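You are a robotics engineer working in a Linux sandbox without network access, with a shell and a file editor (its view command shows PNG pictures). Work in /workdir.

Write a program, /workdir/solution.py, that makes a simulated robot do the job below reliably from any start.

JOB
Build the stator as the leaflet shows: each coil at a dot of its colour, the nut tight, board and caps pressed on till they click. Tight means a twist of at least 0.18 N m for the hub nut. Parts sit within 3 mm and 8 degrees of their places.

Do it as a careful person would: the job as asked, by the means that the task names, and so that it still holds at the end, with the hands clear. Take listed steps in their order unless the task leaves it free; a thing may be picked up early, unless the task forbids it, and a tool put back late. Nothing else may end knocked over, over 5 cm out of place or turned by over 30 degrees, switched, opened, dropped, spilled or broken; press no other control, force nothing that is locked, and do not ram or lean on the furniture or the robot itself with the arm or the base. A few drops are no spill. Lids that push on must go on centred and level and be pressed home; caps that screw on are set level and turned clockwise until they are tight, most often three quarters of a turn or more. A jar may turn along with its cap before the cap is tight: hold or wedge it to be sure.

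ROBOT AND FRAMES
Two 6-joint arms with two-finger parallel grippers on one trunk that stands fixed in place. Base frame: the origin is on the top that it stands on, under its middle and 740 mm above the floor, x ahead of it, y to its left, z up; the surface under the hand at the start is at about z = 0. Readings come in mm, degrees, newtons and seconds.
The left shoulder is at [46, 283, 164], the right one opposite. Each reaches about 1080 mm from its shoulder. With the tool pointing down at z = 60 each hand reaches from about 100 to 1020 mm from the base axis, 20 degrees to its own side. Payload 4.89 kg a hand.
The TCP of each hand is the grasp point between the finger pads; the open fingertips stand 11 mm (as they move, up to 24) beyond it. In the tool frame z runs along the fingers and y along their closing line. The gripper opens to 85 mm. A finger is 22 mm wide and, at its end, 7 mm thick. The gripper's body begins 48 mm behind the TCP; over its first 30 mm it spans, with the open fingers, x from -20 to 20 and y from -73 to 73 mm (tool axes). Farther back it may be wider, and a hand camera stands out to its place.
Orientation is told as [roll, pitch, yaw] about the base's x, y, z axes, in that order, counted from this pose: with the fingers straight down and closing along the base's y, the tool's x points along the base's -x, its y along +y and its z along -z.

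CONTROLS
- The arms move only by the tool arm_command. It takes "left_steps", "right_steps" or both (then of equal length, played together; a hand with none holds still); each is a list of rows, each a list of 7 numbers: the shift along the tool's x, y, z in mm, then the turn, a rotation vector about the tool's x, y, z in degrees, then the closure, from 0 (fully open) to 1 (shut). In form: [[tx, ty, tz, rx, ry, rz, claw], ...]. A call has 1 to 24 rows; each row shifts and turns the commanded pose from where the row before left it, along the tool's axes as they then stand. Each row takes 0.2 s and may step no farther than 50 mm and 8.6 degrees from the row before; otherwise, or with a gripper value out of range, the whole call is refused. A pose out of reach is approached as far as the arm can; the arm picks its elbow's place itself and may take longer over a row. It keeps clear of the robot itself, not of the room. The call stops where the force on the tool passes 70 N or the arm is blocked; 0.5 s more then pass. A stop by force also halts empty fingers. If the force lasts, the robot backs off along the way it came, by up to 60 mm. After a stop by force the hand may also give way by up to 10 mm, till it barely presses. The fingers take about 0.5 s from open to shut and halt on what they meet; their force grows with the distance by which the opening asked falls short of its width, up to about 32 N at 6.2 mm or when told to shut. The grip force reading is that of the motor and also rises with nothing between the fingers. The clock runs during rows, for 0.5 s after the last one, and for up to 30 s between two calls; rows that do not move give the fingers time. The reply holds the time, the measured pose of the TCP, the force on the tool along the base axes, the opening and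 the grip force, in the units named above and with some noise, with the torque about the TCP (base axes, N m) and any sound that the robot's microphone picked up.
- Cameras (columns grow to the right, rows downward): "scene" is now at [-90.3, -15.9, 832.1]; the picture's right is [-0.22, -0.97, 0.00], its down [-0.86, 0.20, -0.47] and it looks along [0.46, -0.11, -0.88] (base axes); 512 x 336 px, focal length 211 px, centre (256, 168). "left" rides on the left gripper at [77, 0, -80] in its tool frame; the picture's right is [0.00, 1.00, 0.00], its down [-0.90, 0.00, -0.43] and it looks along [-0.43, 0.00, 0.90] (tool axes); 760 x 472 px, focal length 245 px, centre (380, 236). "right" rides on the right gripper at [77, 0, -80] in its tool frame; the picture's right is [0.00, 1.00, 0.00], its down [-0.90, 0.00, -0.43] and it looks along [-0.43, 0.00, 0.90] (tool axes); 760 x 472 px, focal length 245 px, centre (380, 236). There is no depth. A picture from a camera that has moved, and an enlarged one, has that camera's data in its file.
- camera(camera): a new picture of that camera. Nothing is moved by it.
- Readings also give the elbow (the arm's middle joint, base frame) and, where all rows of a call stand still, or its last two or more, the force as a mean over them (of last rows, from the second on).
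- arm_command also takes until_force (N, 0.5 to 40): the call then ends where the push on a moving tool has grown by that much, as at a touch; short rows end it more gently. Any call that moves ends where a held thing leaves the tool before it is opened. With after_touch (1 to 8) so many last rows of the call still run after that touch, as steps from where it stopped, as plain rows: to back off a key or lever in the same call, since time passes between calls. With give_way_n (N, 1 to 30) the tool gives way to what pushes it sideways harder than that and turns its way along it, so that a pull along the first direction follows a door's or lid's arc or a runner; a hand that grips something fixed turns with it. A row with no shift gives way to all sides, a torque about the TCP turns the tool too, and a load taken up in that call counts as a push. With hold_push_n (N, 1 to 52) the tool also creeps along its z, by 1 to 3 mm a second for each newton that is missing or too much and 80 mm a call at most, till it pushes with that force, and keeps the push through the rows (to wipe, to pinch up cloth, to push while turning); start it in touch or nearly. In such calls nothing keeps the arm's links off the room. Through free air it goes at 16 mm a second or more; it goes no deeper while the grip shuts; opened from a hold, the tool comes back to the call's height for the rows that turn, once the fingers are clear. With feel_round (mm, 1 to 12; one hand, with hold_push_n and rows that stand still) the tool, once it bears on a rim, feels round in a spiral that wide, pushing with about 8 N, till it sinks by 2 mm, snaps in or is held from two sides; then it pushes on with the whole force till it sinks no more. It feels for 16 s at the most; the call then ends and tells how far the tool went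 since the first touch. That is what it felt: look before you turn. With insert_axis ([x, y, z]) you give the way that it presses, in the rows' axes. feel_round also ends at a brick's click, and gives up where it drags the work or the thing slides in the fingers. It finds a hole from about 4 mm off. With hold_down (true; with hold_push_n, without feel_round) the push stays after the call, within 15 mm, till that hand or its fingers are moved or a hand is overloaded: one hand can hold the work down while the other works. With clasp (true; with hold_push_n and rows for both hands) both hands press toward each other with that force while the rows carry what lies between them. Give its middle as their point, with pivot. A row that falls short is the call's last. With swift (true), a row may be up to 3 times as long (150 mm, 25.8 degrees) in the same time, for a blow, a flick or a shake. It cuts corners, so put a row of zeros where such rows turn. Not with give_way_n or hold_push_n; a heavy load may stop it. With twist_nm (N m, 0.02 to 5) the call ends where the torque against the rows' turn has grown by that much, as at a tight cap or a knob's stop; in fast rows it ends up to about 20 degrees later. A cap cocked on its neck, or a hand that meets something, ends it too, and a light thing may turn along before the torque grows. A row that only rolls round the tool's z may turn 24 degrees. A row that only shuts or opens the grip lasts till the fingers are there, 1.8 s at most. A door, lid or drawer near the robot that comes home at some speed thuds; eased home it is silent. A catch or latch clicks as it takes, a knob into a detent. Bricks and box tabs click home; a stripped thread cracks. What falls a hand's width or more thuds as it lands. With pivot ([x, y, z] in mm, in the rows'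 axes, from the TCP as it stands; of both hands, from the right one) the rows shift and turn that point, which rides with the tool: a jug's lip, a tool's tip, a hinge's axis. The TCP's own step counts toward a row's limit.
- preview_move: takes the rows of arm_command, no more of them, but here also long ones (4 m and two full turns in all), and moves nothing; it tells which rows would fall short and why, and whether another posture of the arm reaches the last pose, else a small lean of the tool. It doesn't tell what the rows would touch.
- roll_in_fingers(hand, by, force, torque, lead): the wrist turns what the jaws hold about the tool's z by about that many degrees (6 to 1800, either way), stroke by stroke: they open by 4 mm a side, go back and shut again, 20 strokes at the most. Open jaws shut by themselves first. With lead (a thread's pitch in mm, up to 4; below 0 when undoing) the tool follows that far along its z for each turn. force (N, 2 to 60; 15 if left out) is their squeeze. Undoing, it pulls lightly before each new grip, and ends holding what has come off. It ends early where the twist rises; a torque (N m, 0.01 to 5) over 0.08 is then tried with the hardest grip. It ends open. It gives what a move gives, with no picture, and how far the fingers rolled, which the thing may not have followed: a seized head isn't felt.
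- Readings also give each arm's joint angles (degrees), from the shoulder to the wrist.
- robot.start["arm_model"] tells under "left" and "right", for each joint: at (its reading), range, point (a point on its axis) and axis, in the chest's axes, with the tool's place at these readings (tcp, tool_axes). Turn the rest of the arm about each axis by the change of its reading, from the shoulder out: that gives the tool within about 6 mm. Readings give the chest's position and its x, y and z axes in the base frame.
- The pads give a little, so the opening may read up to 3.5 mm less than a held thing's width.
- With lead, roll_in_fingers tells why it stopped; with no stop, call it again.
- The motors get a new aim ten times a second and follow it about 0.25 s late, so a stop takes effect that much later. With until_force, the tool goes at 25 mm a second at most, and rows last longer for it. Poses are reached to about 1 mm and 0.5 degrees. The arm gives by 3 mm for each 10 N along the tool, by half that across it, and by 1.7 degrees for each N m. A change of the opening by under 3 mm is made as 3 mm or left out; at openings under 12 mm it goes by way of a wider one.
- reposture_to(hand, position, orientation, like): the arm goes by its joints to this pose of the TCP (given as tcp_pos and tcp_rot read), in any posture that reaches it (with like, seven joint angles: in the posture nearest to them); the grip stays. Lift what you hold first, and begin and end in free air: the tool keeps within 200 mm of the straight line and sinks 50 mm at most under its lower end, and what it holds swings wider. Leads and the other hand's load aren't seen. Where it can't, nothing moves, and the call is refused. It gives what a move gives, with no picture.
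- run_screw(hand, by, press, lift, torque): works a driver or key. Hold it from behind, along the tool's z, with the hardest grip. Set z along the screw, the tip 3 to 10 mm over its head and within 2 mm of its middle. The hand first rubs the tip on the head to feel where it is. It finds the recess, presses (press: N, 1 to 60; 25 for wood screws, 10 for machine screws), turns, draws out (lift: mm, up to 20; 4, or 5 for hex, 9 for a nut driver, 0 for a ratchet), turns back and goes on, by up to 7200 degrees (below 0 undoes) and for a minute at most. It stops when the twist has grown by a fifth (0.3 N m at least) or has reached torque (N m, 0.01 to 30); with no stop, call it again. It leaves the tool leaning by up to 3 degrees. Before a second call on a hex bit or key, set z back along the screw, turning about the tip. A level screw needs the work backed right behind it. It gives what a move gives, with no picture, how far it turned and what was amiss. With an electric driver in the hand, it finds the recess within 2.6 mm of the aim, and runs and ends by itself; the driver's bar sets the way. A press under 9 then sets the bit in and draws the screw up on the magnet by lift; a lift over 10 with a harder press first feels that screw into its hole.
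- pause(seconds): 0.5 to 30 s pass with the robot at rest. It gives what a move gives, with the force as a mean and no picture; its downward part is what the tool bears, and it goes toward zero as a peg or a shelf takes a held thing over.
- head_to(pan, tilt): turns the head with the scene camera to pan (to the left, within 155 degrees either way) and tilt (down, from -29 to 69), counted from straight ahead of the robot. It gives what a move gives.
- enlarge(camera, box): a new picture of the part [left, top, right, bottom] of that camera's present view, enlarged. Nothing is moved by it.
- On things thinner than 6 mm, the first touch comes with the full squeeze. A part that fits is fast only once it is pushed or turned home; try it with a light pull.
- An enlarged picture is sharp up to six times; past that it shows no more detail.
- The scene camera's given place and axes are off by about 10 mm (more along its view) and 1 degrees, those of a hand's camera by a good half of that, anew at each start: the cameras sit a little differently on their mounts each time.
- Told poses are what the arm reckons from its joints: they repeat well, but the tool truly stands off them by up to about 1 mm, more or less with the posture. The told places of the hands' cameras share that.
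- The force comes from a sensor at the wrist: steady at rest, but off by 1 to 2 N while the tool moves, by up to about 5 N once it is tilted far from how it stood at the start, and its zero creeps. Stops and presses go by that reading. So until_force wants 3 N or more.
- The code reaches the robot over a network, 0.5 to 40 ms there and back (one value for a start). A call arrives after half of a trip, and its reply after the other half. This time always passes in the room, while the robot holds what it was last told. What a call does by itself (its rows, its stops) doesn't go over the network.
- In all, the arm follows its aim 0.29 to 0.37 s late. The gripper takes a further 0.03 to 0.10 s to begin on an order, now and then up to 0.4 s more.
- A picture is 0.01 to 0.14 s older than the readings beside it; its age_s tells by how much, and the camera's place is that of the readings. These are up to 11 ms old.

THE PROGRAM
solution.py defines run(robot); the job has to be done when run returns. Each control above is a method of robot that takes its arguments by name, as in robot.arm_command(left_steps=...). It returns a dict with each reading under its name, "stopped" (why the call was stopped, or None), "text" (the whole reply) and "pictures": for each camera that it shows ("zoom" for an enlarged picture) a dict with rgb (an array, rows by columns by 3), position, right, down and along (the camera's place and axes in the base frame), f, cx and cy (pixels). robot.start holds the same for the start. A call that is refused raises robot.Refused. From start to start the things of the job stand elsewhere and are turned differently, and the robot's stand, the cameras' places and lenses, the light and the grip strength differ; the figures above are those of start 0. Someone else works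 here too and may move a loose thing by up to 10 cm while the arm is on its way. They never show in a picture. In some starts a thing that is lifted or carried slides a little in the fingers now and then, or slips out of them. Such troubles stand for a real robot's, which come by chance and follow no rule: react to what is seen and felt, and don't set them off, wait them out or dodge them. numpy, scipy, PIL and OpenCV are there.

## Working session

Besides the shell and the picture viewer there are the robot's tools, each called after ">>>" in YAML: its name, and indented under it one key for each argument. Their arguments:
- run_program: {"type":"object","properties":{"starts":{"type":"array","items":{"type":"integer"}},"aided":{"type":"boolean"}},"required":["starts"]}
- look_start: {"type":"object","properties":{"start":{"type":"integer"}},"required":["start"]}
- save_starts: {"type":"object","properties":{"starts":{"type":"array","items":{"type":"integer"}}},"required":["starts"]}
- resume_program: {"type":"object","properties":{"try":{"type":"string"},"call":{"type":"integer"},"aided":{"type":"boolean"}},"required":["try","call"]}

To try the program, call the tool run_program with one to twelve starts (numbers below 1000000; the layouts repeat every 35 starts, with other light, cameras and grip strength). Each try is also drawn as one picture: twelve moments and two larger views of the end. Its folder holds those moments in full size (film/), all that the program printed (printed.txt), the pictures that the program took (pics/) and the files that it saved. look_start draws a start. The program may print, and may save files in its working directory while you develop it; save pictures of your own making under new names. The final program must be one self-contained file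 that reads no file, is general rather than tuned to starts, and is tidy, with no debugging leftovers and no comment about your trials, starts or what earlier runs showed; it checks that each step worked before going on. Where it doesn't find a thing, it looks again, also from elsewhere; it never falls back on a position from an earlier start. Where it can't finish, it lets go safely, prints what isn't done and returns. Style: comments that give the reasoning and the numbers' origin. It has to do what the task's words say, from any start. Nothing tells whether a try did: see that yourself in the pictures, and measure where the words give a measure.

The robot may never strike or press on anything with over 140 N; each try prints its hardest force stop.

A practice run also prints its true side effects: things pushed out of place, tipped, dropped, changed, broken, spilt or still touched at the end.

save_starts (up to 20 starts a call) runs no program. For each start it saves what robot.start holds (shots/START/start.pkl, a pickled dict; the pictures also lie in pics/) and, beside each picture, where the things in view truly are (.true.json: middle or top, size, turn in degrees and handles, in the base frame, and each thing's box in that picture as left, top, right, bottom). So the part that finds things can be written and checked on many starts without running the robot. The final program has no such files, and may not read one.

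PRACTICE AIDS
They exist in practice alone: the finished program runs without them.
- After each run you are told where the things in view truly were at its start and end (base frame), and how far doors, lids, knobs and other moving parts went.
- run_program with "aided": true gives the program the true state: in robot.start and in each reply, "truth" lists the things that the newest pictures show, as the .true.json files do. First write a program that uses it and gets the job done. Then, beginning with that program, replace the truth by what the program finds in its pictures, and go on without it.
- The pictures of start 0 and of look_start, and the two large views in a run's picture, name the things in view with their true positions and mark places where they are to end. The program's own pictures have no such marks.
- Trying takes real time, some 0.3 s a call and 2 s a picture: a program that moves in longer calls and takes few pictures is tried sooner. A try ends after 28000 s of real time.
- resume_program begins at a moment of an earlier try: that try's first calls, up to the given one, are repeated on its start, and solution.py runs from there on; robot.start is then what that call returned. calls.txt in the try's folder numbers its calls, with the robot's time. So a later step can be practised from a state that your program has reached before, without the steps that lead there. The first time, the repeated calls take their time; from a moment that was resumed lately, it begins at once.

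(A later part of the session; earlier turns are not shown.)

View /workdir/v/a.png

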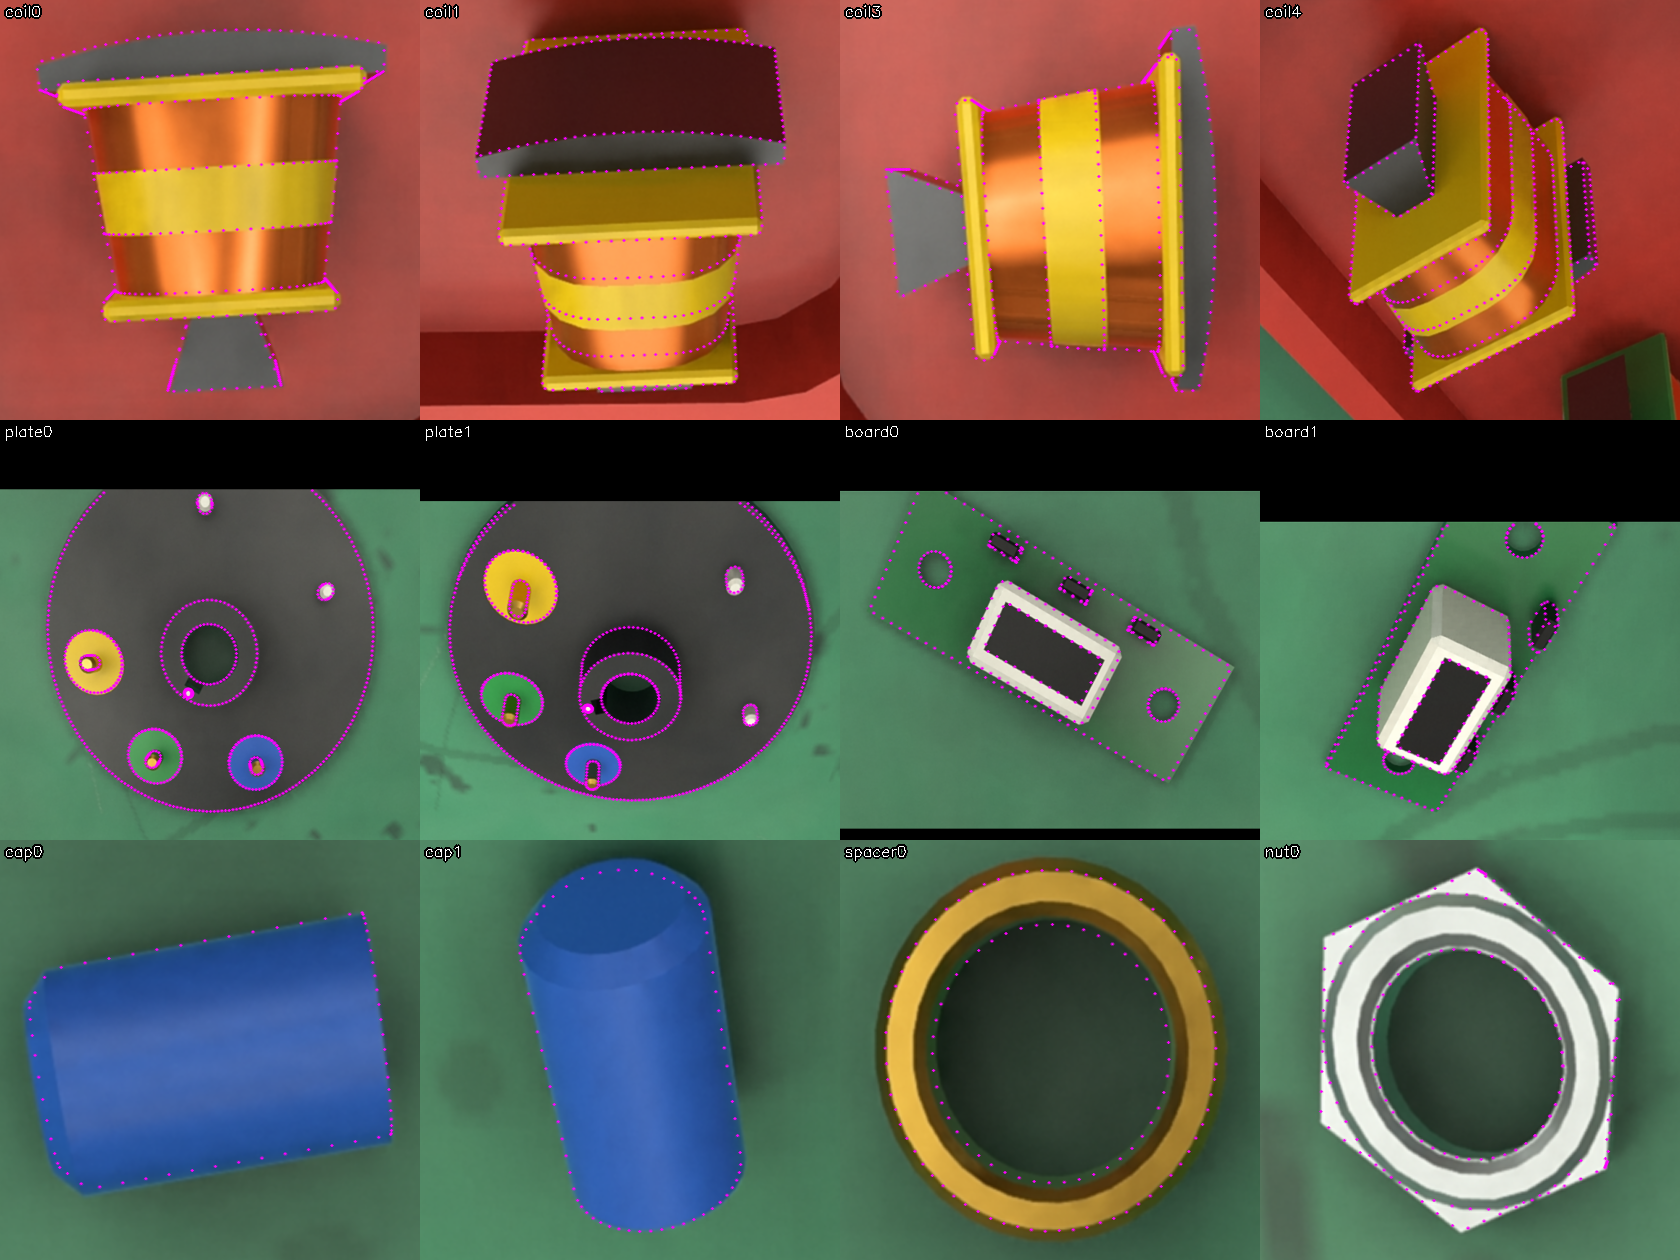

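```bash
cd /workdir && ls && cat build.sh && cat src/10_head.py
```

```text
base.py
build.sh
cal0.py
dev.py
fitcaps.py
kin.py
lib.py
meas.py
meas2.py
mont.py
pics
q0.npy
runs
shots
solution.py
src
start0
t1.py
tab.py
v
#!/bin/bash
cd /workdir; cat src/*.py > lib.py; if [ -n "$1" ]; then cat lib.py "$@" > solution.py; else cp lib.py solution.py; fi
"""Builds the segmented stator of the leaflet.

Order of work, as on the leaflet: four yellow, four green and four blue coils, the terminal plate,
the spacer, the nut, the hall board and the three caps.

Every part goes through the same loop: find it, look at it again from just above, grip it, see how
it sits in the fingers, line it up with its seat in the same picture, push it home by feel, let go
and check it by eye. A part that lies on its side, or that no hand can take with the grip it needs
for assembly, is first stood upright on a free spot of the bench.

Units are mm, degrees, newtons and seconds. Poses are 4 x 4 matrices, in the base frame unless
said otherwise. The sizes of the parts were triangulated from close pictures of them.
"""
import heapq
import itertools

import cv2
import numpy as np
from scipy import ndimage
from scipy.optimize import least_squares
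from scipy.spatial import ConvexHull
from scipy.spatial.transform import Rotation

X, Y, Z = np.eye(3)


class Trouble(Exception):
    """A step did not work. The message says what was seen or felt."""


# ---------------------------------------------------------------------------------------------
# Poses
# ---------------------------------------------------------------------------------------------

def make_pose(axes, place=(0, 0, 0)):
    pose = np.eye(4)
    pose[:3, :3] = axes
    pose[:3, 3] = place
    return pose


def shift(place):
    return make_pose(np.eye(3), place)


def turn(vector):
    """The turn by a rotation vector in degrees."""
    return make_pose(Rotation.from_rotvec(vector, degrees=True).as_matrix())


def nudge(six):
    """A shift (first three numbers) and a turn (last three) as one pose."""
    return shift(six[:3]) @ turn(six[3:])


def inverse(pose):
    return make_pose(pose[:3, :3].T, -pose[:3, :3].T @ pose[:3, 3])


def apply(pose, points):
    return np.asarray(points, float) @ pose[:3, :3].T + pose[:3, 3]


def difference(start, end):
    """The six numbers that nudge start onto end, in start's own axes."""
    step = inverse(start) @ end
    return np.r_[step[:3, 3], Rotation.from_matrix(step[:3, :3]).as_rotvec(degrees=True)]


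def apart(start, end):
    """The distance and the angle between two poses."""
    six = difference(start, end)
    return np.linalg.norm(six[:3]), np.linalg.norm(six[3:])


def unit(vectors):
    return vectors / (np.linalg.norm(vectors, axis=-1, keepdims=True) + 1e-12)


def polar(radius, angle, z=0.0):
    return np.array([radius * np.cos(np.radians(angle)), radius * np.sin(np.radians(angle)), z])


def heading(vector):
    return np.degrees(np.arctan2(vector[1], vector[0]))


DOWN = make_pose(np.diag([-1.0, 1.0, -1.0]))    # the tool at roll = pitch = yaw = 0
```

```bash
cd /workdir && cat src/20_shapes.py && cat src/30_view.py
```

```text
# ---------------------------------------------------------------------------------------------
# Shapes: each thing is a few convex pieces of one colour each
# ---------------------------------------------------------------------------------------------

def box(x, y, z, bevel=0.0):
    """The corners of a box, given by its ranges; bevel breaks its edges."""
    low, high = np.transpose([x, y, z]).astype(float)
    insets = (1 - np.eye(3)) * bevel
    return np.array([corner for inset in insets
                     for corner in itertools.product(*zip(low + inset, high - inset))])


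def lathe(profile, at=(0, 0), sides=24):
    """The corners of a round body about an upright axis; profile lists (radius, height)."""
    return np.array([polar(radius, angle, z) + [*at, 0] for radius, z in profile
                     for angle in np.arange(sides) * 360 / sides])


def spot(radius, z, at=(0, 0)):
    """A round mark or hole, drawn as a film on a level face."""
    return lathe([(radius, z - 0.05), (radius, z + 0.05)], at)


def upright_prism(outline, z):
    """A prism whose outline lists (x, y) for one side and is mirrored to the other."""
    return np.array([(x, side * y, h) for x, y in outline for side in (1, -1) for h in z])


class Shape:
    """Convex pieces, with points along their edges for matching against pictures."""

    def __init__(self, pieces):
        self.colours = [colour for colour, _ in pieces]
        self.corners = np.vstack([corners for _, corners in pieces])
        self.planes = []
        samples = []
        for number, (_, corners) in enumerate(pieces):
            hull = ConvexHull(corners)
            self.planes.append(np.unique(hull.equations.round(5), axis=0))
            for face, neighbours in enumerate(hull.neighbors):
                for opposite, other in enumerate(neighbours):
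                    normals = hull.equations[[face, other], :3]
                    a, b = corners[np.delete(hull.simplices[face], opposite)]
                    length = np.linalg.norm(b - a)
                    if other < face or normals[0] @ normals[1] > 0.9999 or length < 0.3:
                        continue
                    count = int(np.ceil(length / 1.5))
                    samples += [(*(a + (b - a) * (k + 0.5) / count), *unit(b - a),
                                 *normals.ravel(), number) for k in range(count)]
        samples = np.array(samples)
        self.points, self.tangents = samples[:, 0:3], samples[:, 3:6]
        self.normals = samples[:, 6:12].reshape(-1, 2, 3)
        self.radius = np.linalg.norm(self.corners, axis=1).max()

    def cast(self, pose, origin, targets):
        """For the rays from origin to targets: the first piece hit (-1 for none), and how far
        along the ray (1 is at the target)."""
        back = inverse(pose)
        origin = apply(back, origin)
        rays = (apply(back, targets) - origin).astype(np.float32)
        first, depth = np.full(len(rays), -1), np.full(len(rays), np.inf)
        for number, planes in enumerate(self.planes):
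            slope = planes[:, :3].astype(np.float32) @ rays.T + np.float32(1e-9)
            reach = -(planes[:, :3] @ origin + planes[:, 3]).astype(np.float32)[:, None] / slope
            enter = np.where(slope < 0, reach, 0).max(0)
            hit = (enter < np.where(slope > 0, reach, np.inf).min(0)) & (enter < depth)
            first[hit], depth[hit] = number, enter[hit]
        return first, depth

    def depth_inside(self, points):
        """How deep each point, given in the shape's frame, lies inside it (below 0: outside)."""
        return np.max([-(points @ planes[:, :3].T + planes[:, 3]).max(-1)
                       for planes in self.planes], axis=0)


def fingertip(opening):
    """How far the fingertips stand beyond the TCP, found by touching the bench."""
    return float(np.interp(opening, [0, 22, 40, 60, 85], [24.4, 24.3, 22.8, 19.2, 11.0]))


def finger_boxes(opening):
    """The ranges of pad, backing and knuckle of the finger on the tool's +y side."""
    tip, face = fingertip(opening), opening / 2
    return [((-11, 11), (face, face + 7), (tip - 42, tip)),
            ((-10, 10), (face + 7, face + 13.5), (tip - 42, tip - 8)),
            ((-17, 17), (face, face + 27), (tip - 75, tip - 42))]


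def finger_shape(opening):
    """The fingers as they hide things from the hand's own camera, a little oversize."""
    return Shape([("hand", box(np.add(x, [-1, 1]), np.add(y, [0, 1]), np.add(z, [-20, 0.7]))
                   * [1, side, 1]) for x, y, z in finger_boxes(opening) for side in (1, -1)])


def winding(x_ends, proud):
    """A stretch of a coil's winding: a rounded rectangle that grows toward the shoe."""
    corners = []
    for x in x_ends:
        thickness = np.interp(x, [-7.0, 11.1], [7.4, 9.4]) + proud
        for angle, y, z in itertools.product(range(0, 91, 15), (1, -1), (1, -1)):
            across, up, _ = polar(thickness, angle) + [4.3, 12.5, 0]
            corners.append((x, y * across, z * up))
    return np.array(corners)


def coil_shape(colour):
    """x runs from the dovetail to the pole shoe, z along the dovetail."""
    shoe = [(13.3, 18.3)] + [(17.9 - y * y / 162, y) for y in (0, 4.6, 9.2, 13.7, 18.3)]
    return Shape([(colour, box((-9.2, -7.0), (-12.4, 12.4), (-24, 24), 0.5)),
                  (colour, box((11.1, 13.3), (-15.2, 15.2), (-24, 24), 0.5)),
                  ("copper", winding((-7.0, 11.1), 0.0)),
                  (colour, winding((-1.0, 5.0), 0.2)),
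                  ("iron", upright_prism([(-18.2, 6.6), (-9.2, 3.3)], (-12, 12))),
                  ("iron", upright_prism(shoe, (-12, 12)))])


STUDS = {"yellow": (20.7, -30.0), "green": (36.4, 0.0), "blue": (20.7, 30.0)}   # on the plate
PINS = (-31.7, 20.4)                                                            # x and +-y


def plate_shape():
    """x runs toward the keyway; the origin is in the middle of the underside."""
    pieces = [("dark", lathe([(50, 0), (50, 3)], sides=48)),
              ("dark", lathe([(14, 3), (14, 14)])),
              ("hole", spot(8, 14)), ("pale", spot(1.2, 14.1, (12.2, 0)))]
    for colour, at in STUDS.items():
        pieces += [(colour, spot(9, 3, at)),
                   ("stud", lathe([(2, 3), (2, 11.8), (1.4, 12.5)], at, 12))]
    for side in (1, -1):
        pieces.append(("pale", lathe([(2, 3), (2, 7.3), (1.3, 8)], (PINS[0], side * PINS[1]), 12)))
    return Shape(pieces)


def spacer_shape():
    return Shape([("brass", lathe([(10.8, -6), (11.5, -5.3), (11.5, 5.3), (10.8, 6)])),
                  ("hole", spot(8.2, 6)), ("hole", spot(8.2, -6))])


def nut_shape():
    """Two of its flats face along y."""
    return Shape([("pale", lathe([(12.7, -4.7), (12.7, 4.7)], sides=6)),
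                  ("pale", lathe([(10.1, -5.5), (11, -4.7), (11, 4.7), (10.1, 5.5)])),
                  ("hole", spot(7.3, 5.5)), ("hole", spot(7.3, -5.5))])


def board_shape():
    """The sensors are on the -x side; the origin is on the underside, between the holes."""
    pieces = [("green", box((-10, 10), (-27, 27), (0, 1.6))),
              ("pale", box((-3.8, 8.2), (-10, 10), (1.6, 14.6), 0.8)),
              ("dark", box((-1.3, 5.7), (-8, 8), (14.55, 14.65)))]
    pieces += [("hole", spot(2.5, 1.6, (0, side * PINS[1]))) for side in (1, -1)]
    pieces += [("dark", box((-8.8, -6.8), (y - 2.2, y + 2.2), (1.6, 6.5))) for y in (-12, 0, 12)]
    return Shape(pieces)


def cap_shape(colour):
    """The closed, chamfered end is up."""
    return Shape([(colour, lathe([(6.4, -10.5), (6.4, 9.0), (4.9, 10.5)])),
                  ("hole", spot(2.6, -10.5))])


# ---------------------------------------------------------------------------------------------
# Pictures
# ---------------------------------------------------------------------------------------------

# Colours are told apart by log(green / red) and log(green / blue), which shade does not change.
BENCH_TINT = np.array([0.47, 0.25])     # the bench mat, averaged over many lights and cameras


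def tints(rgb):
    logs = np.log(rgb + 6.0)            # the 6 keeps grain in black areas from looking coloured
    return logs[..., 1] - logs[..., 0], logs[..., 1] - logs[..., 2]


def bench_pixels(rgb):
    over_red, over_blue = tints(rgb)
    return ((over_red > 0.25) & (over_red < 0.75) & (over_blue > 0.1) & (over_blue < 0.45)
            & (rgb[..., 1] > 60))


def white_balance(rgb):
    """The channel gains that give the bench, seen in a wide picture, its usual colour."""
    rgb = cv2.blur(rgb.astype(np.float32), (3, 3))
    mat = bench_pixels(rgb)
    if mat.mean() < 0.03:
        return np.ones(3, np.float32)
    red, blue = np.exp([np.median(tint[mat]) for tint in tints(rgb)] - BENCH_TINT)
    return np.array([red, 1, blue], np.float32)


def colour_maps(rgb, bench_level):
    """For each colour, how surely (0 to 1) each pixel has it."""
    def above(values, limit, width=0.1):
        return np.clip((values - limit) / width + 0.5, 0, 1)

    a, b = tints(rgb)
    light = rgb[..., 1] / bench_level
    grey = 1 - above(np.hypot(a - 0.03, 1.3 * b), 0.25)
    return {"yellow": above(b, 0.62) * above(a, -0.42) * (1 - above(a, 0.22)),
            "brass": above(b, 0.55) * above(a, -0.7) * (1 - above(a, 0.25)),
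            "copper": above(b, 0.3) * (1 - above(a, -0.42)),
            "green": above(b, 0.4, 0.08) * above(a, 0.22),
            "blue": (1 - above(b, -0.28)) * above(a, 0.05),
            "pale": grey * above(light, 0.7, 0.2),
            "dark": grey * (1 - above(light, 0.7, 0.2)),
            "bench": (above(a, 0.25) * (1 - above(a, 0.75)) * above(b, 0.1)
                      * (1 - above(b, 0.42, 0.08)))}


def told_camera(picture):
    """The camera's pose as told: x to the picture's right, y down it, z along the view."""
    axes = np.column_stack([picture["right"], picture["down"], picture["along"]])
    return make_pose(Rotation.from_matrix(axes).as_matrix(), picture["position"])


class View:
    """A picture and the camera that took it. tool and opening are those of a camera's hand."""

    def __init__(self, picture, camera, gains, tool=None, opening=None):
        raw = picture["rgb"].astype(np.float32)
        self.rgb = cv2.GaussianBlur(raw, (0, 0), 0.7) * gains
        self.camera, self.tool = camera, tool
        self.fingers = None if tool is None else finger_shape(opening)
        self.focal = picture["f"]
        self.centre = np.array([picture["cx"], picture["cy"]]) - 0.5    # pixel 0 spans 0 to 1
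        # Each picture has its own exposure; the bench is the measure of light and dark.
        mat = bench_pixels(self.rgb)
        self.bench_level = np.median(self.rgb[mat, 1]) if mat.mean() > 0.05 else 150.0

    @property
    def eye(self):
        return self.camera[:3, 3]

    def pixels(self, points):
        local = apply(inverse(self.camera), points)
        return self.centre + self.focal * local[..., :2] / np.maximum(local[..., 2:], 1e-3)

    def on_level(self, pixels, z):
        """Where the rays through these pixels meet the level plane at height z."""
        flat = (np.asarray(pixels, float) - self.centre) / self.focal
        rays = np.concatenate([flat, np.ones_like(flat[..., :1])], -1) @ self.camera[:3, :3].T
        return self.eye + rays * (z - self.eye[2]) / rays[..., 2:]

    def shows(self, points):
        """Whether each point is in the picture and not behind the camera's own fingers."""
        flat = points.reshape(-1, 3)
        pixels = self.pixels(flat)
        seen = ((pixels > 1) & (pixels < np.subtract(self.rgb.shape[1::-1], 2))).all(1)
        if self.fingers is not None:
            seen[seen] = self.fingers.cast(self.tool, self.eye, flat[seen])[1] > 1
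        return seen.reshape(points.shape[:-1])

    def colours_at(self, pixels):
        return cv2.remap(self.rgb, pixels.astype(np.float32), None, cv2.INTER_LINEAR,
                         borderMode=cv2.BORDER_REPLICATE)

    def flatten(self, frame, half, cell):
        """The picture redrawn on the x-y plane of a frame, out to half from its origin: the
        cells' places, their colour maps, and which of them the picture shows."""
        steps = np.arange(-int(half / cell), int(half / cell) + 1) * cell
        places = apply(frame, np.stack(np.meshgrid(steps, steps, [0], indexing="ij"), -1)[:, :, 0])
        seen = self.shows(places)
        maps = colour_maps(self.colours_at(self.pixels(places)), self.bench_level)
        return places, {name: (sure * seen).astype(np.float32) for name, sure in maps.items()}, seen


def match_colours(view, shape, colours, guesses, reach, frame=None):
    """Slides each guessed pose over the x-y plane of a frame (level if none is given), by up to
    reach, to where the shape's colours best cover those of the picture. Gives (overlap, pose),
    the best first; the overlap is the shared area over the joint area, from 0 to 1."""
    middle = np.mean([apply(guess, shape.corners).mean(0) for guess in guesses], axis=0)
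    frame = shift(middle) @ make_pose(np.eye(3) if frame is None else frame[:3, :3])
    cell = max(0.6, shape.radius / 35)
    halo = 2 * int(4 / cell) + 1                        # no such colour is expected 4 mm around
    inner = int((1.15 * shape.radius + 6) / cell)
    slide = int(np.ceil(reach / cell))
    places, maps, seen = view.flatten(frame, (inner + slide + 0.5) * cell, cell)
    window = places[slide:-slide, slide:-slide]
    seen = seen.astype(np.float32)
    coloured = np.minimum(sum(maps[colour] for colour in colours), 1)

    def cover(image, mask):
        return cv2.matchTemplate(image, mask.astype(np.float32), cv2.TM_CCORR)

    found = []
    for guess in guesses:
        piece = shape.cast(guess, view.eye, window.reshape(-1, 3))[0].reshape(window.shape[:2])
        drawn = np.array(shape.colours + [""])[piece]
        expected = np.isin(drawn, colours)
        around = cv2.dilate((piece >= 0).astype(np.uint8), np.ones((halo, halo), np.uint8))
        shared = sum(cover(maps[colour], drawn == colour) for colour in colours)
        # What is hidden counts a little, so that a sliver at the picture's edge cannot win.
        joint = (cover(0.9 * seen + 0.1, expected) + cover(coloured, (around > 0) & (drawn != "hole"))
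                 - shared)
        overlap = shared / (joint + 1)
        best = np.unravel_index(overlap.argmax(), overlap.shape)
        offset = frame[:3, :2] @ (np.array(best) - slide) * cell
        found.append((float(overlap[best]), shift(offset) @ guess))
    return sorted(found, key=lambda entry: -entry[0])


def visible_edges(view, shape, pose):
    """Which of the shape's edge points are outlines or sharp creases that the picture shows."""
    sight = apply(inverse(pose), view.eye) - shape.points
    facing = np.einsum("nkj,nj->nk", shape.normals, sight) > 0
    sharp = (shape.normals[:, 0] * shape.normals[:, 1]).sum(1) < 0.5
    chosen = np.flatnonzero((facing[:, 0] != facing[:, 1]) | (facing.all(1) & sharp))
    points = apply(pose, shape.points[chosen])
    hidden = (1 - shape.cast(pose, view.eye, points)[1]) * np.linalg.norm(sight[chosen], axis=1)
    return chosen[(hidden < 0.25) & view.shows(points)]


def nearest_edges(view, shape, pose, chosen, reach):
    """Looks across each edge point, up to reach mm to either side, for the picture's edge.
    Gives the pixel found, the direction across, the pixels per mm and whether there was one."""
    points = apply(pose, shape.points[chosen])
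    pixels = view.pixels(points)
    along = unit(view.pixels(points + 0.1 * shape.tangents[chosen] @ pose[:3, :3].T) - pixels)
    across = along[:, ::-1] * [1, -1]
    scale = np.median(view.focal / apply(inverse(view.camera), points)[:, 2])
    span = max(reach * scale, 2.0)
    steps = np.arange(-np.ceil(span) - 2, np.ceil(span) + 2.1, 0.5)
    lines = pixels[:, None] + steps[:, None] * across[:, None]
    # The root evens out light and shade; three lines side by side even out the grain.
    profile = np.sqrt(sum(view.colours_at(lines + k * along[:, None]) for k in (-1.5, 0, 1.5)) / 3)
    slope = np.linalg.norm(profile[:, 4:] - profile[:, :-4], axis=2)
    left, here, right = slope[:, :-2], slope[:, 1:-1], slope[:, 2:]
    steps = steps[3:-3]
    merit = np.where((here >= left) & (here > right), here, 0) * np.exp(-(steps / span) ** 2)
    rows, best = np.arange(len(points)), merit.argmax(1)
    left, here, right = left[rows, best], here[rows, best], right[rows, best]
    offset = steps[best] + 0.25 * (right - left) / np.maximum(2 * here - left - right, 1e-6)
    found = (merit[rows, best] > 0) & (here > 0.45)     # grain alone stays under this
    return pixels + offset[:, None] * across, across, scale, found


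def fit_edges(views, shape, pose, slack, axes=np.eye(4)):
    """Refines a pose till the shape's edges lie on those of the pictures. slack tells how far the
    pose may be off along and about the given axes (mm and degrees). Gives the pose and the share
    of the shape's edges that the pictures confirm."""
    centre = make_pose(axes[:3, :3], pose[:3, 3])
    local = inverse(centre) @ pose
    six, share = np.zeros(6), 0.0
    for reach in (1.6, 1.2, 0.8, 0.6, 0.45, 0.45):
        now = centre @ nudge(six) @ local
        slopes, misses, fits = [], [], []
        for view in views:
            chosen = visible_edges(view, shape, now)
            if len(chosen) < 12:
                continue
            edge, across, scale, found = nearest_edges(view, shape, now, chosen, reach)

            def miss(change):
                points = apply(centre @ nudge(six + change) @ local, shape.points[chosen])
                return ((view.pixels(points) - edge) * across).sum(1) / scale

            base = miss(np.zeros(6))
            slopes.append(np.array([(miss(step) - base) / 0.01 for step in np.eye(6) * 0.01]).T[found])
            misses.append(base[found])
            fits.append(found & (np.abs(base) < max(0.25, 1.0 / scale)))
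        if not fits:
            return pose, 0.0
        slopes, misses, share = np.vstack(slopes), np.concatenate(misses), np.concatenate(fits).mean()
        change, stiff = np.zeros(6), np.diag(1 / np.square(slack))
        for _ in range(4):
            # Neighbouring points share their errors, so each counts as good to 0.5 mm only.
            weight = 1 / 0.5 ** 2 / (1 + ((misses + slopes @ change) / (0.35 * reach)) ** 2) ** 2
            change = -np.linalg.solve(slopes.T * weight @ slopes + stiff,
                                      slopes.T * weight @ misses + stiff @ six)
        six += change
    return centre @ nudge(six) @ local, float(share)
```

```bash
cd /workdir && cat kin.py && cat dev.py && cat t1.py && cat cal0.py
```

```text
import numpy as np
from scipy.spatial.transform import Rotation as Rot
UP=np.array([0,0,1.])
def fk(s,q):
    q=np.radians(np.atleast_2d(q));a=-s*q[:,0]
    u=np.stack([np.cos(a),np.sin(a),0*a],1);n=s*np.stack([np.sin(a),-np.cos(a),0*a],1)
    d=lambda t:u*np.sin(t)[:,None]+UP*np.cos(t)[:,None]
    S=np.array([60,420*s,164.])+0*u
    E=S+425*d(q[:,1]);W1=E+392*d(q[:,1]+q[:,2]);tm=q[:,1]+q[:,2]-q[:,3]+np.pi/2;m=d(tm)
    W2=W1+134*n;W3=W2+100*m
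    tz=n*np.cos(q[:,4:5])+d(tm+np.pi/2)*np.sin(q[:,4:5])
    tx=-m*np.cos(q[:,5:6])+s*np.cross(tz,m)*np.sin(q[:,5:6])
    return dict(S=S,E=E,W1=W1,W2=W2,W3=W3,n=n,m=m,p=W3+242*tz,R=np.stack([tx,np.cross(tz,tx),tz],2))
def ik(s,p,R,flip=1):
    p=np.atleast_2d(p);R=R.reshape(-1,3,3);tz=R[:,:,2];tx=R[:,:,0]
    W=p-242*tz-[60,420*s,164];r=np.hypot(W[:,0],W[:,1])
    a=np.arctan2(W[:,1],W[:,0])+s*np.arcsin(134/r)
    u=np.stack([np.cos(a),np.sin(a),0*a],1);n=s*np.stack([np.sin(a),-np.cos(a),0*a],1)
    q5=flip*np.arccos((tz*n).sum(1));tm=np.arctan2(flip*(tz*u).sum(1),flip*tz[:,2])-np.pi/2
    m=u*np.sin(tm)[:,None]+UP*np.cos(tm)[:,None];V=W-100*m;x=(V*u).sum(1);z=V[:,2]
    q3=np.arccos((x*x+z*z-425**2-392**2)/(2*425*392));q2=np.arctan2(x,z)-np.arctan2(392*np.sin(q3),425+392*np.cos(q3))
    q6=np.arctan2(s*(tx*np.cross(tz,m)).sum(1),-(tx*m).sum(1))
    q=np.degrees(np.stack([-s*a,q2,q3,q2+q3+np.pi/2-tm,q5,q6],1));lo=np.array([-180,-180,0,-76,-180,-180])
    return (q-lo)%360+lo
def segdist(a,b,c,d):
    u=b-a;v=d-c;w=a-c;dot=lambda x,y:(x*y).sum(-1)
    A=dot(u,u)+1e-9;B=dot(u,v);C=dot(v,v)+1e-9;D=dot(u,w);E=dot(v,w)
    s=np.clip((B*E-C*D)/(A*C-B*B+1e-6),0,1);t=np.clip((B*s+E)/C,0,1);s=np.clip((B*t-D)/A,0,1)
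    return np.linalg.norm(w+s[...,None]*u-t[...,None]*v,axis=-1)
def caps(k,w):
    S,E,W1,W2,W3,n,m,p,R=[k[x] for x in 'S E W1 W2 W3 n m p R'.split()]
    T=lambda *v:p+R@np.array(v,float)
    return dict(base=(S-164*UP,S+20*UP,60),sh=(S+38*n,S+158*n,60),upper=(S+138*n,E+138*n,50),elbow=(E+27*n,E+147*n,55),fore=(E+7*n,W1+7*n,38),
      w1=(W1-13*n,W1+127*n,40),w2=(W2-10*m,W2+110*m,40),w3=(T(0,0,-262),T(0,0,-110),40),cam=(T(50,0,-115),T(82,0,-100),22),box=(T(-42,0,-95),T(-42,0,-112),18),
      links=(T(0,-52,-70),T(0,52,-70),20),f1=(T(0,w/2+20,-40),T(0,w/2+5,8),13),f2=(T(0,-w/2-20,-40),T(0,-w/2-5,8),13))
A=np.array
MAST=dict(disc=(A([0,0,0.]),A([0,0,5.]),58),foot=(A([-100,0,100.]),A([48,0,100.]),24),mast=(A([-4,0,105.]),A([-155,0,800.]),20))
if __name__=='__main__':
    import pickle,re,collections
    o,qa,qb=pickle.load(open('runs/013_start0/pv.pkl','rb'))
    print(fk(-1,np.delete(qa,2))['p'],fk(1,np.delete(qb,2))['p'],ik(1,[350,750,380],np.diag([-1.,1,-1])))
    other={'o'+k:v for k,v in caps(fk(1,np.delete(qb,2)),85).items()}
    G=collections.defaultdict(list)
    for P,B,Q,claw,t in o:
        m=re.search(r'\(row 2: ([^;]*); short by ([\d.]+)',t)
        if not m: continue
        X=B+(P-B)/np.linalg.norm(P-B)*float(m[2]);q=ik(-1,X,Q);c=caps(fk(-1,q),85)
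        if 'meet' not in m[1]: G[m[1]].append(q[0].round()); continue
        D={}
        for i in c:
            for j,v in {**MAST,**other,**({k:c[k] for k in('base','sh','upper')} if i not in('base','sh','upper','elbow','fore') else {}),**({'fore':c['fore']} if i in('w3','cam','box','links','f1','f2') else {})}.items():
                D[i,j]=float(segdist(c[i][0],c[i][1],v[0],v[1])[0]-c[i][2]-v[2])
        k=min(D,key=D.get);G[k].append(D[k])
    for k,v in sorted(G.items(),key=lambda x:str(x[0])):
        print(k,len(v),np.percentile(v,[0,10,50,90,100]).round() if isinstance(k,tuple) else np.array(v)[:3].tolist())
from lib import *
import pickle,json,glob,time
np.set_printoptions(suppress=True,linewidth=160,precision=2)
def overlay(v,shape,T,im=None,col=(255,0,255),crop=None,size=420):
    if im is None: im=np.clip(v.rgb[:,:,::-1],0,255).astype(np.uint8).copy()
    ch=visible_edges(v,shape,T);u=v.pixels(apply(T,shape.points[ch]))
    c=v.pixels(apply(T,shape.corners));lo=c.min(0);hi=c.max(0);m=(lo+hi)/2;h=(hi-lo).max()*.58;k=size/2/h
    out=cv2.warpAffine(im,np.array([[k,0,size/2-k*m[0]],[0,k,size/2-k*m[1]]]),(size,size),flags=cv2.INTER_CUBIC)
    for p in (u-m)*k+size/2: cv2.circle(out,(int(p[0]*16),int(p[1]*16)),14,col,-1,cv2.LINE_AA,4)
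    return out
def sheet(ims,cols,name='a'):
    H=max(i.shape[0] for i in ims);W=max(i.shape[1] for i in ims);rows=(len(ims)+cols-1)//cols
    o=np.zeros((rows*H,cols*W,3),np.uint8)
    for k,i in enumerate(ims): o[k//cols*H:k//cols*H+i.shape[0],k%cols*W:k%cols*W+i.shape[1]]=i
    cv2.imwrite(f'/workdir/v/{name}.png',o)
def label(im,t): cv2.putText(im,t,(4,16),0,.5,(0,0,0),3);cv2.putText(im,t,(4,16),0,.5,(255,255,255),1);return im
def old_view(run,name,w=85):
    import cal0
    p=pickle.load(open(f'/workdir/runs/{run}/saved.pkl','rb'))[name];c=cal0.cam(p,np.load('/workdir/q0.npy')[5:])
    return View(p,told_camera(c),np.ones(3,np.float32),make_pose(p['R'],p['tcp']),w)
from dev import *
ims=[]
def go(names,shape,cols,P,tilt=np.eye(4),run='007_start0',w=85):
    vs=[old_view(run,n,w) for n in names];t=time.time()
    m=match_colours(vs[0],shape,cols,[shift(P)@turn(Z*a)@tilt for a in range(0,360,10)],8);t1=time.time()
    T,s=fit_edges(vs,shape,m[0][1],[3,3,3,2,2,10]);print(names,round(m[0][0],2),m[0][1][:3,3],T[:3,3],Rotation.from_matrix(T[:3,:3]).as_euler('xyz',degrees=True),round(s,2),round(t1-t,2),round(time.time()-t1,2))
    for v,n in zip(vs,names): ims.append(label(overlay(v,shape,T),n))
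go(['coil0','coil1','coil3','coil4'],coil_shape('yellow'),['yellow','copper'],[308,-331,28])
go(['plate0','plate1'],plate_shape(),['dark','yellow','green','blue'],[401,38,0])
go(['board0','board1'],board_shape(),['green','pale','dark'],[487,-138,0])
go(['cap0','cap1'],cap_shape('blue'),['blue'],[390,-359,6.4],turn(Y*90))
go(['spacer0'],spacer_shape(),['brass'],[180,-100,6])
go(['nut0'],nut_shape(),['pale'],[620,-393,5.5])
sheet(ims,4)
import pickle,numpy as np,cv2
from scipy.optimize import least_squares
from scipy.spatial.transform import Rotation as Rot
S=pickle.load(open('runs/007_start0/saved.pkl','rb'))
def dots(p):
    im=p['rgb'].astype(np.float32)
    hsv=cv2.cvtColor(p['rgb'],cv2.COLOR_RGB2HSV)
    sat=(im.max(2)-im.min(2))/(im.max(2)+1)
    m=((sat>0.25)&(im.max(2)>100)).astype(np.uint8)
    n,l,st,c=cv2.connectedComponentsWithStats(m)
    o=[]
    for i in range(1,n):
        if 300<st[i,4]<3000:
            cn=max(cv2.findContours((l==i).astype(np.uint8),0,1)[0],key=len)
            e=cv2.fitEllipse(cn)
            a=np.pi*(e[1][0]+1)*(e[1][1]+1)/4
            if abs(st[i,4]/a-1)<.04 and e[1][0]/e[1][1]>.6: o.append((c[i],np.sqrt(st[i,4]/np.pi),hsv[int(c[i][1]),int(c[i][0])]))
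    return o
def cam(p,q):
    R=p['R'];dR=R@Rot.from_rotvec(np.radians(q[3:6])).as_matrix()@R.T
    c=dict(p);c['position']=p['position']+R@q[:3]
    for k in('right','down','along'): c[k]=dR@p[k]
    if len(q)>6: c['f']=p['f']*(1+q[6]/100)
    return c
def proj(pic,P):
    d=np.asarray(P,float)-pic['position'];z=d@pic['along']
    return np.stack([pic['cx']+pic['f']*(d@pic['right'])/z,pic['cy']+pic['f']*(d@pic['down'])/z],-1)-0.5
def ray(p,u): 
    u=np.asarray(u,float)+.5
    d=p['along']+np.multiply.outer((u[...,0]-p['cx'])/p['f'],p['right'])+np.multiply.outer((u[...,1]-p['cy'])/p['f'],p['down']);return d
def onz(p,u,z):
    d=ray(p,u);return p['position']+d*((z-p['position'][2])/d[...,2])[...,None]
if __name__=='__main__':
  obs=[]
  for k in range(7):
    p=S[f'hub{k}'];D=dots(p);P=np.array([onz(p,d[0],66) for d in D])
    ok=np.linalg.norm(P[:,:2]-[350,-140],axis=1)<50;P=P[ok];D=[d for d,o in zip(D,ok) if o]
    A=np.c_[2*P[:,:2],np.ones(len(P))];s=np.linalg.lstsq(A,(P[:,:2]**2).sum(1),rcond=None)[0]
    a=np.degrees(np.arctan2(P[:,1]-s[1],P[:,0]-s[0]))
    print(k,len(D),s[:2].round(1),np.sqrt(s[2]+s[0]**2+s[1]**2).round(2),np.sort(a).round(0),p['R'].T@(p['position']-p['tcp']))
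    for d,x in zip(D,a): obs.append((p,d[0],round(x/30),k))
  for nq in (6,7):
    def res(v):
        o=[]
        for p,u,j,k in obs:
            a=np.radians(v[3]+30*j)
            o+=list(proj(cam(p,v[5:]),[v[0]+v[4]*np.cos(a),v[1]+v[4]*np.sin(a),v[2]])-u)
        return np.r_[o,v[5:8]/50,v[8:11]/5]
    r=least_squares(res,np.r_[344,-141,66,0,35,np.zeros(nq)])
    print(r.x.round(3),r.fun.std())
    e=r.fun[:-6].reshape(-1,2);kk=np.array([o[3] for o in obs])
    for k in range(7): print(k,e[kk==k].mean(0).round(2),e[kk==k].std(0).round(2))
    print(np.sqrt(np.diag(np.linalg.inv(r.jac.T@r.jac))).round(2))
    if nq==6: np.save('q0.npy',r.x)
```

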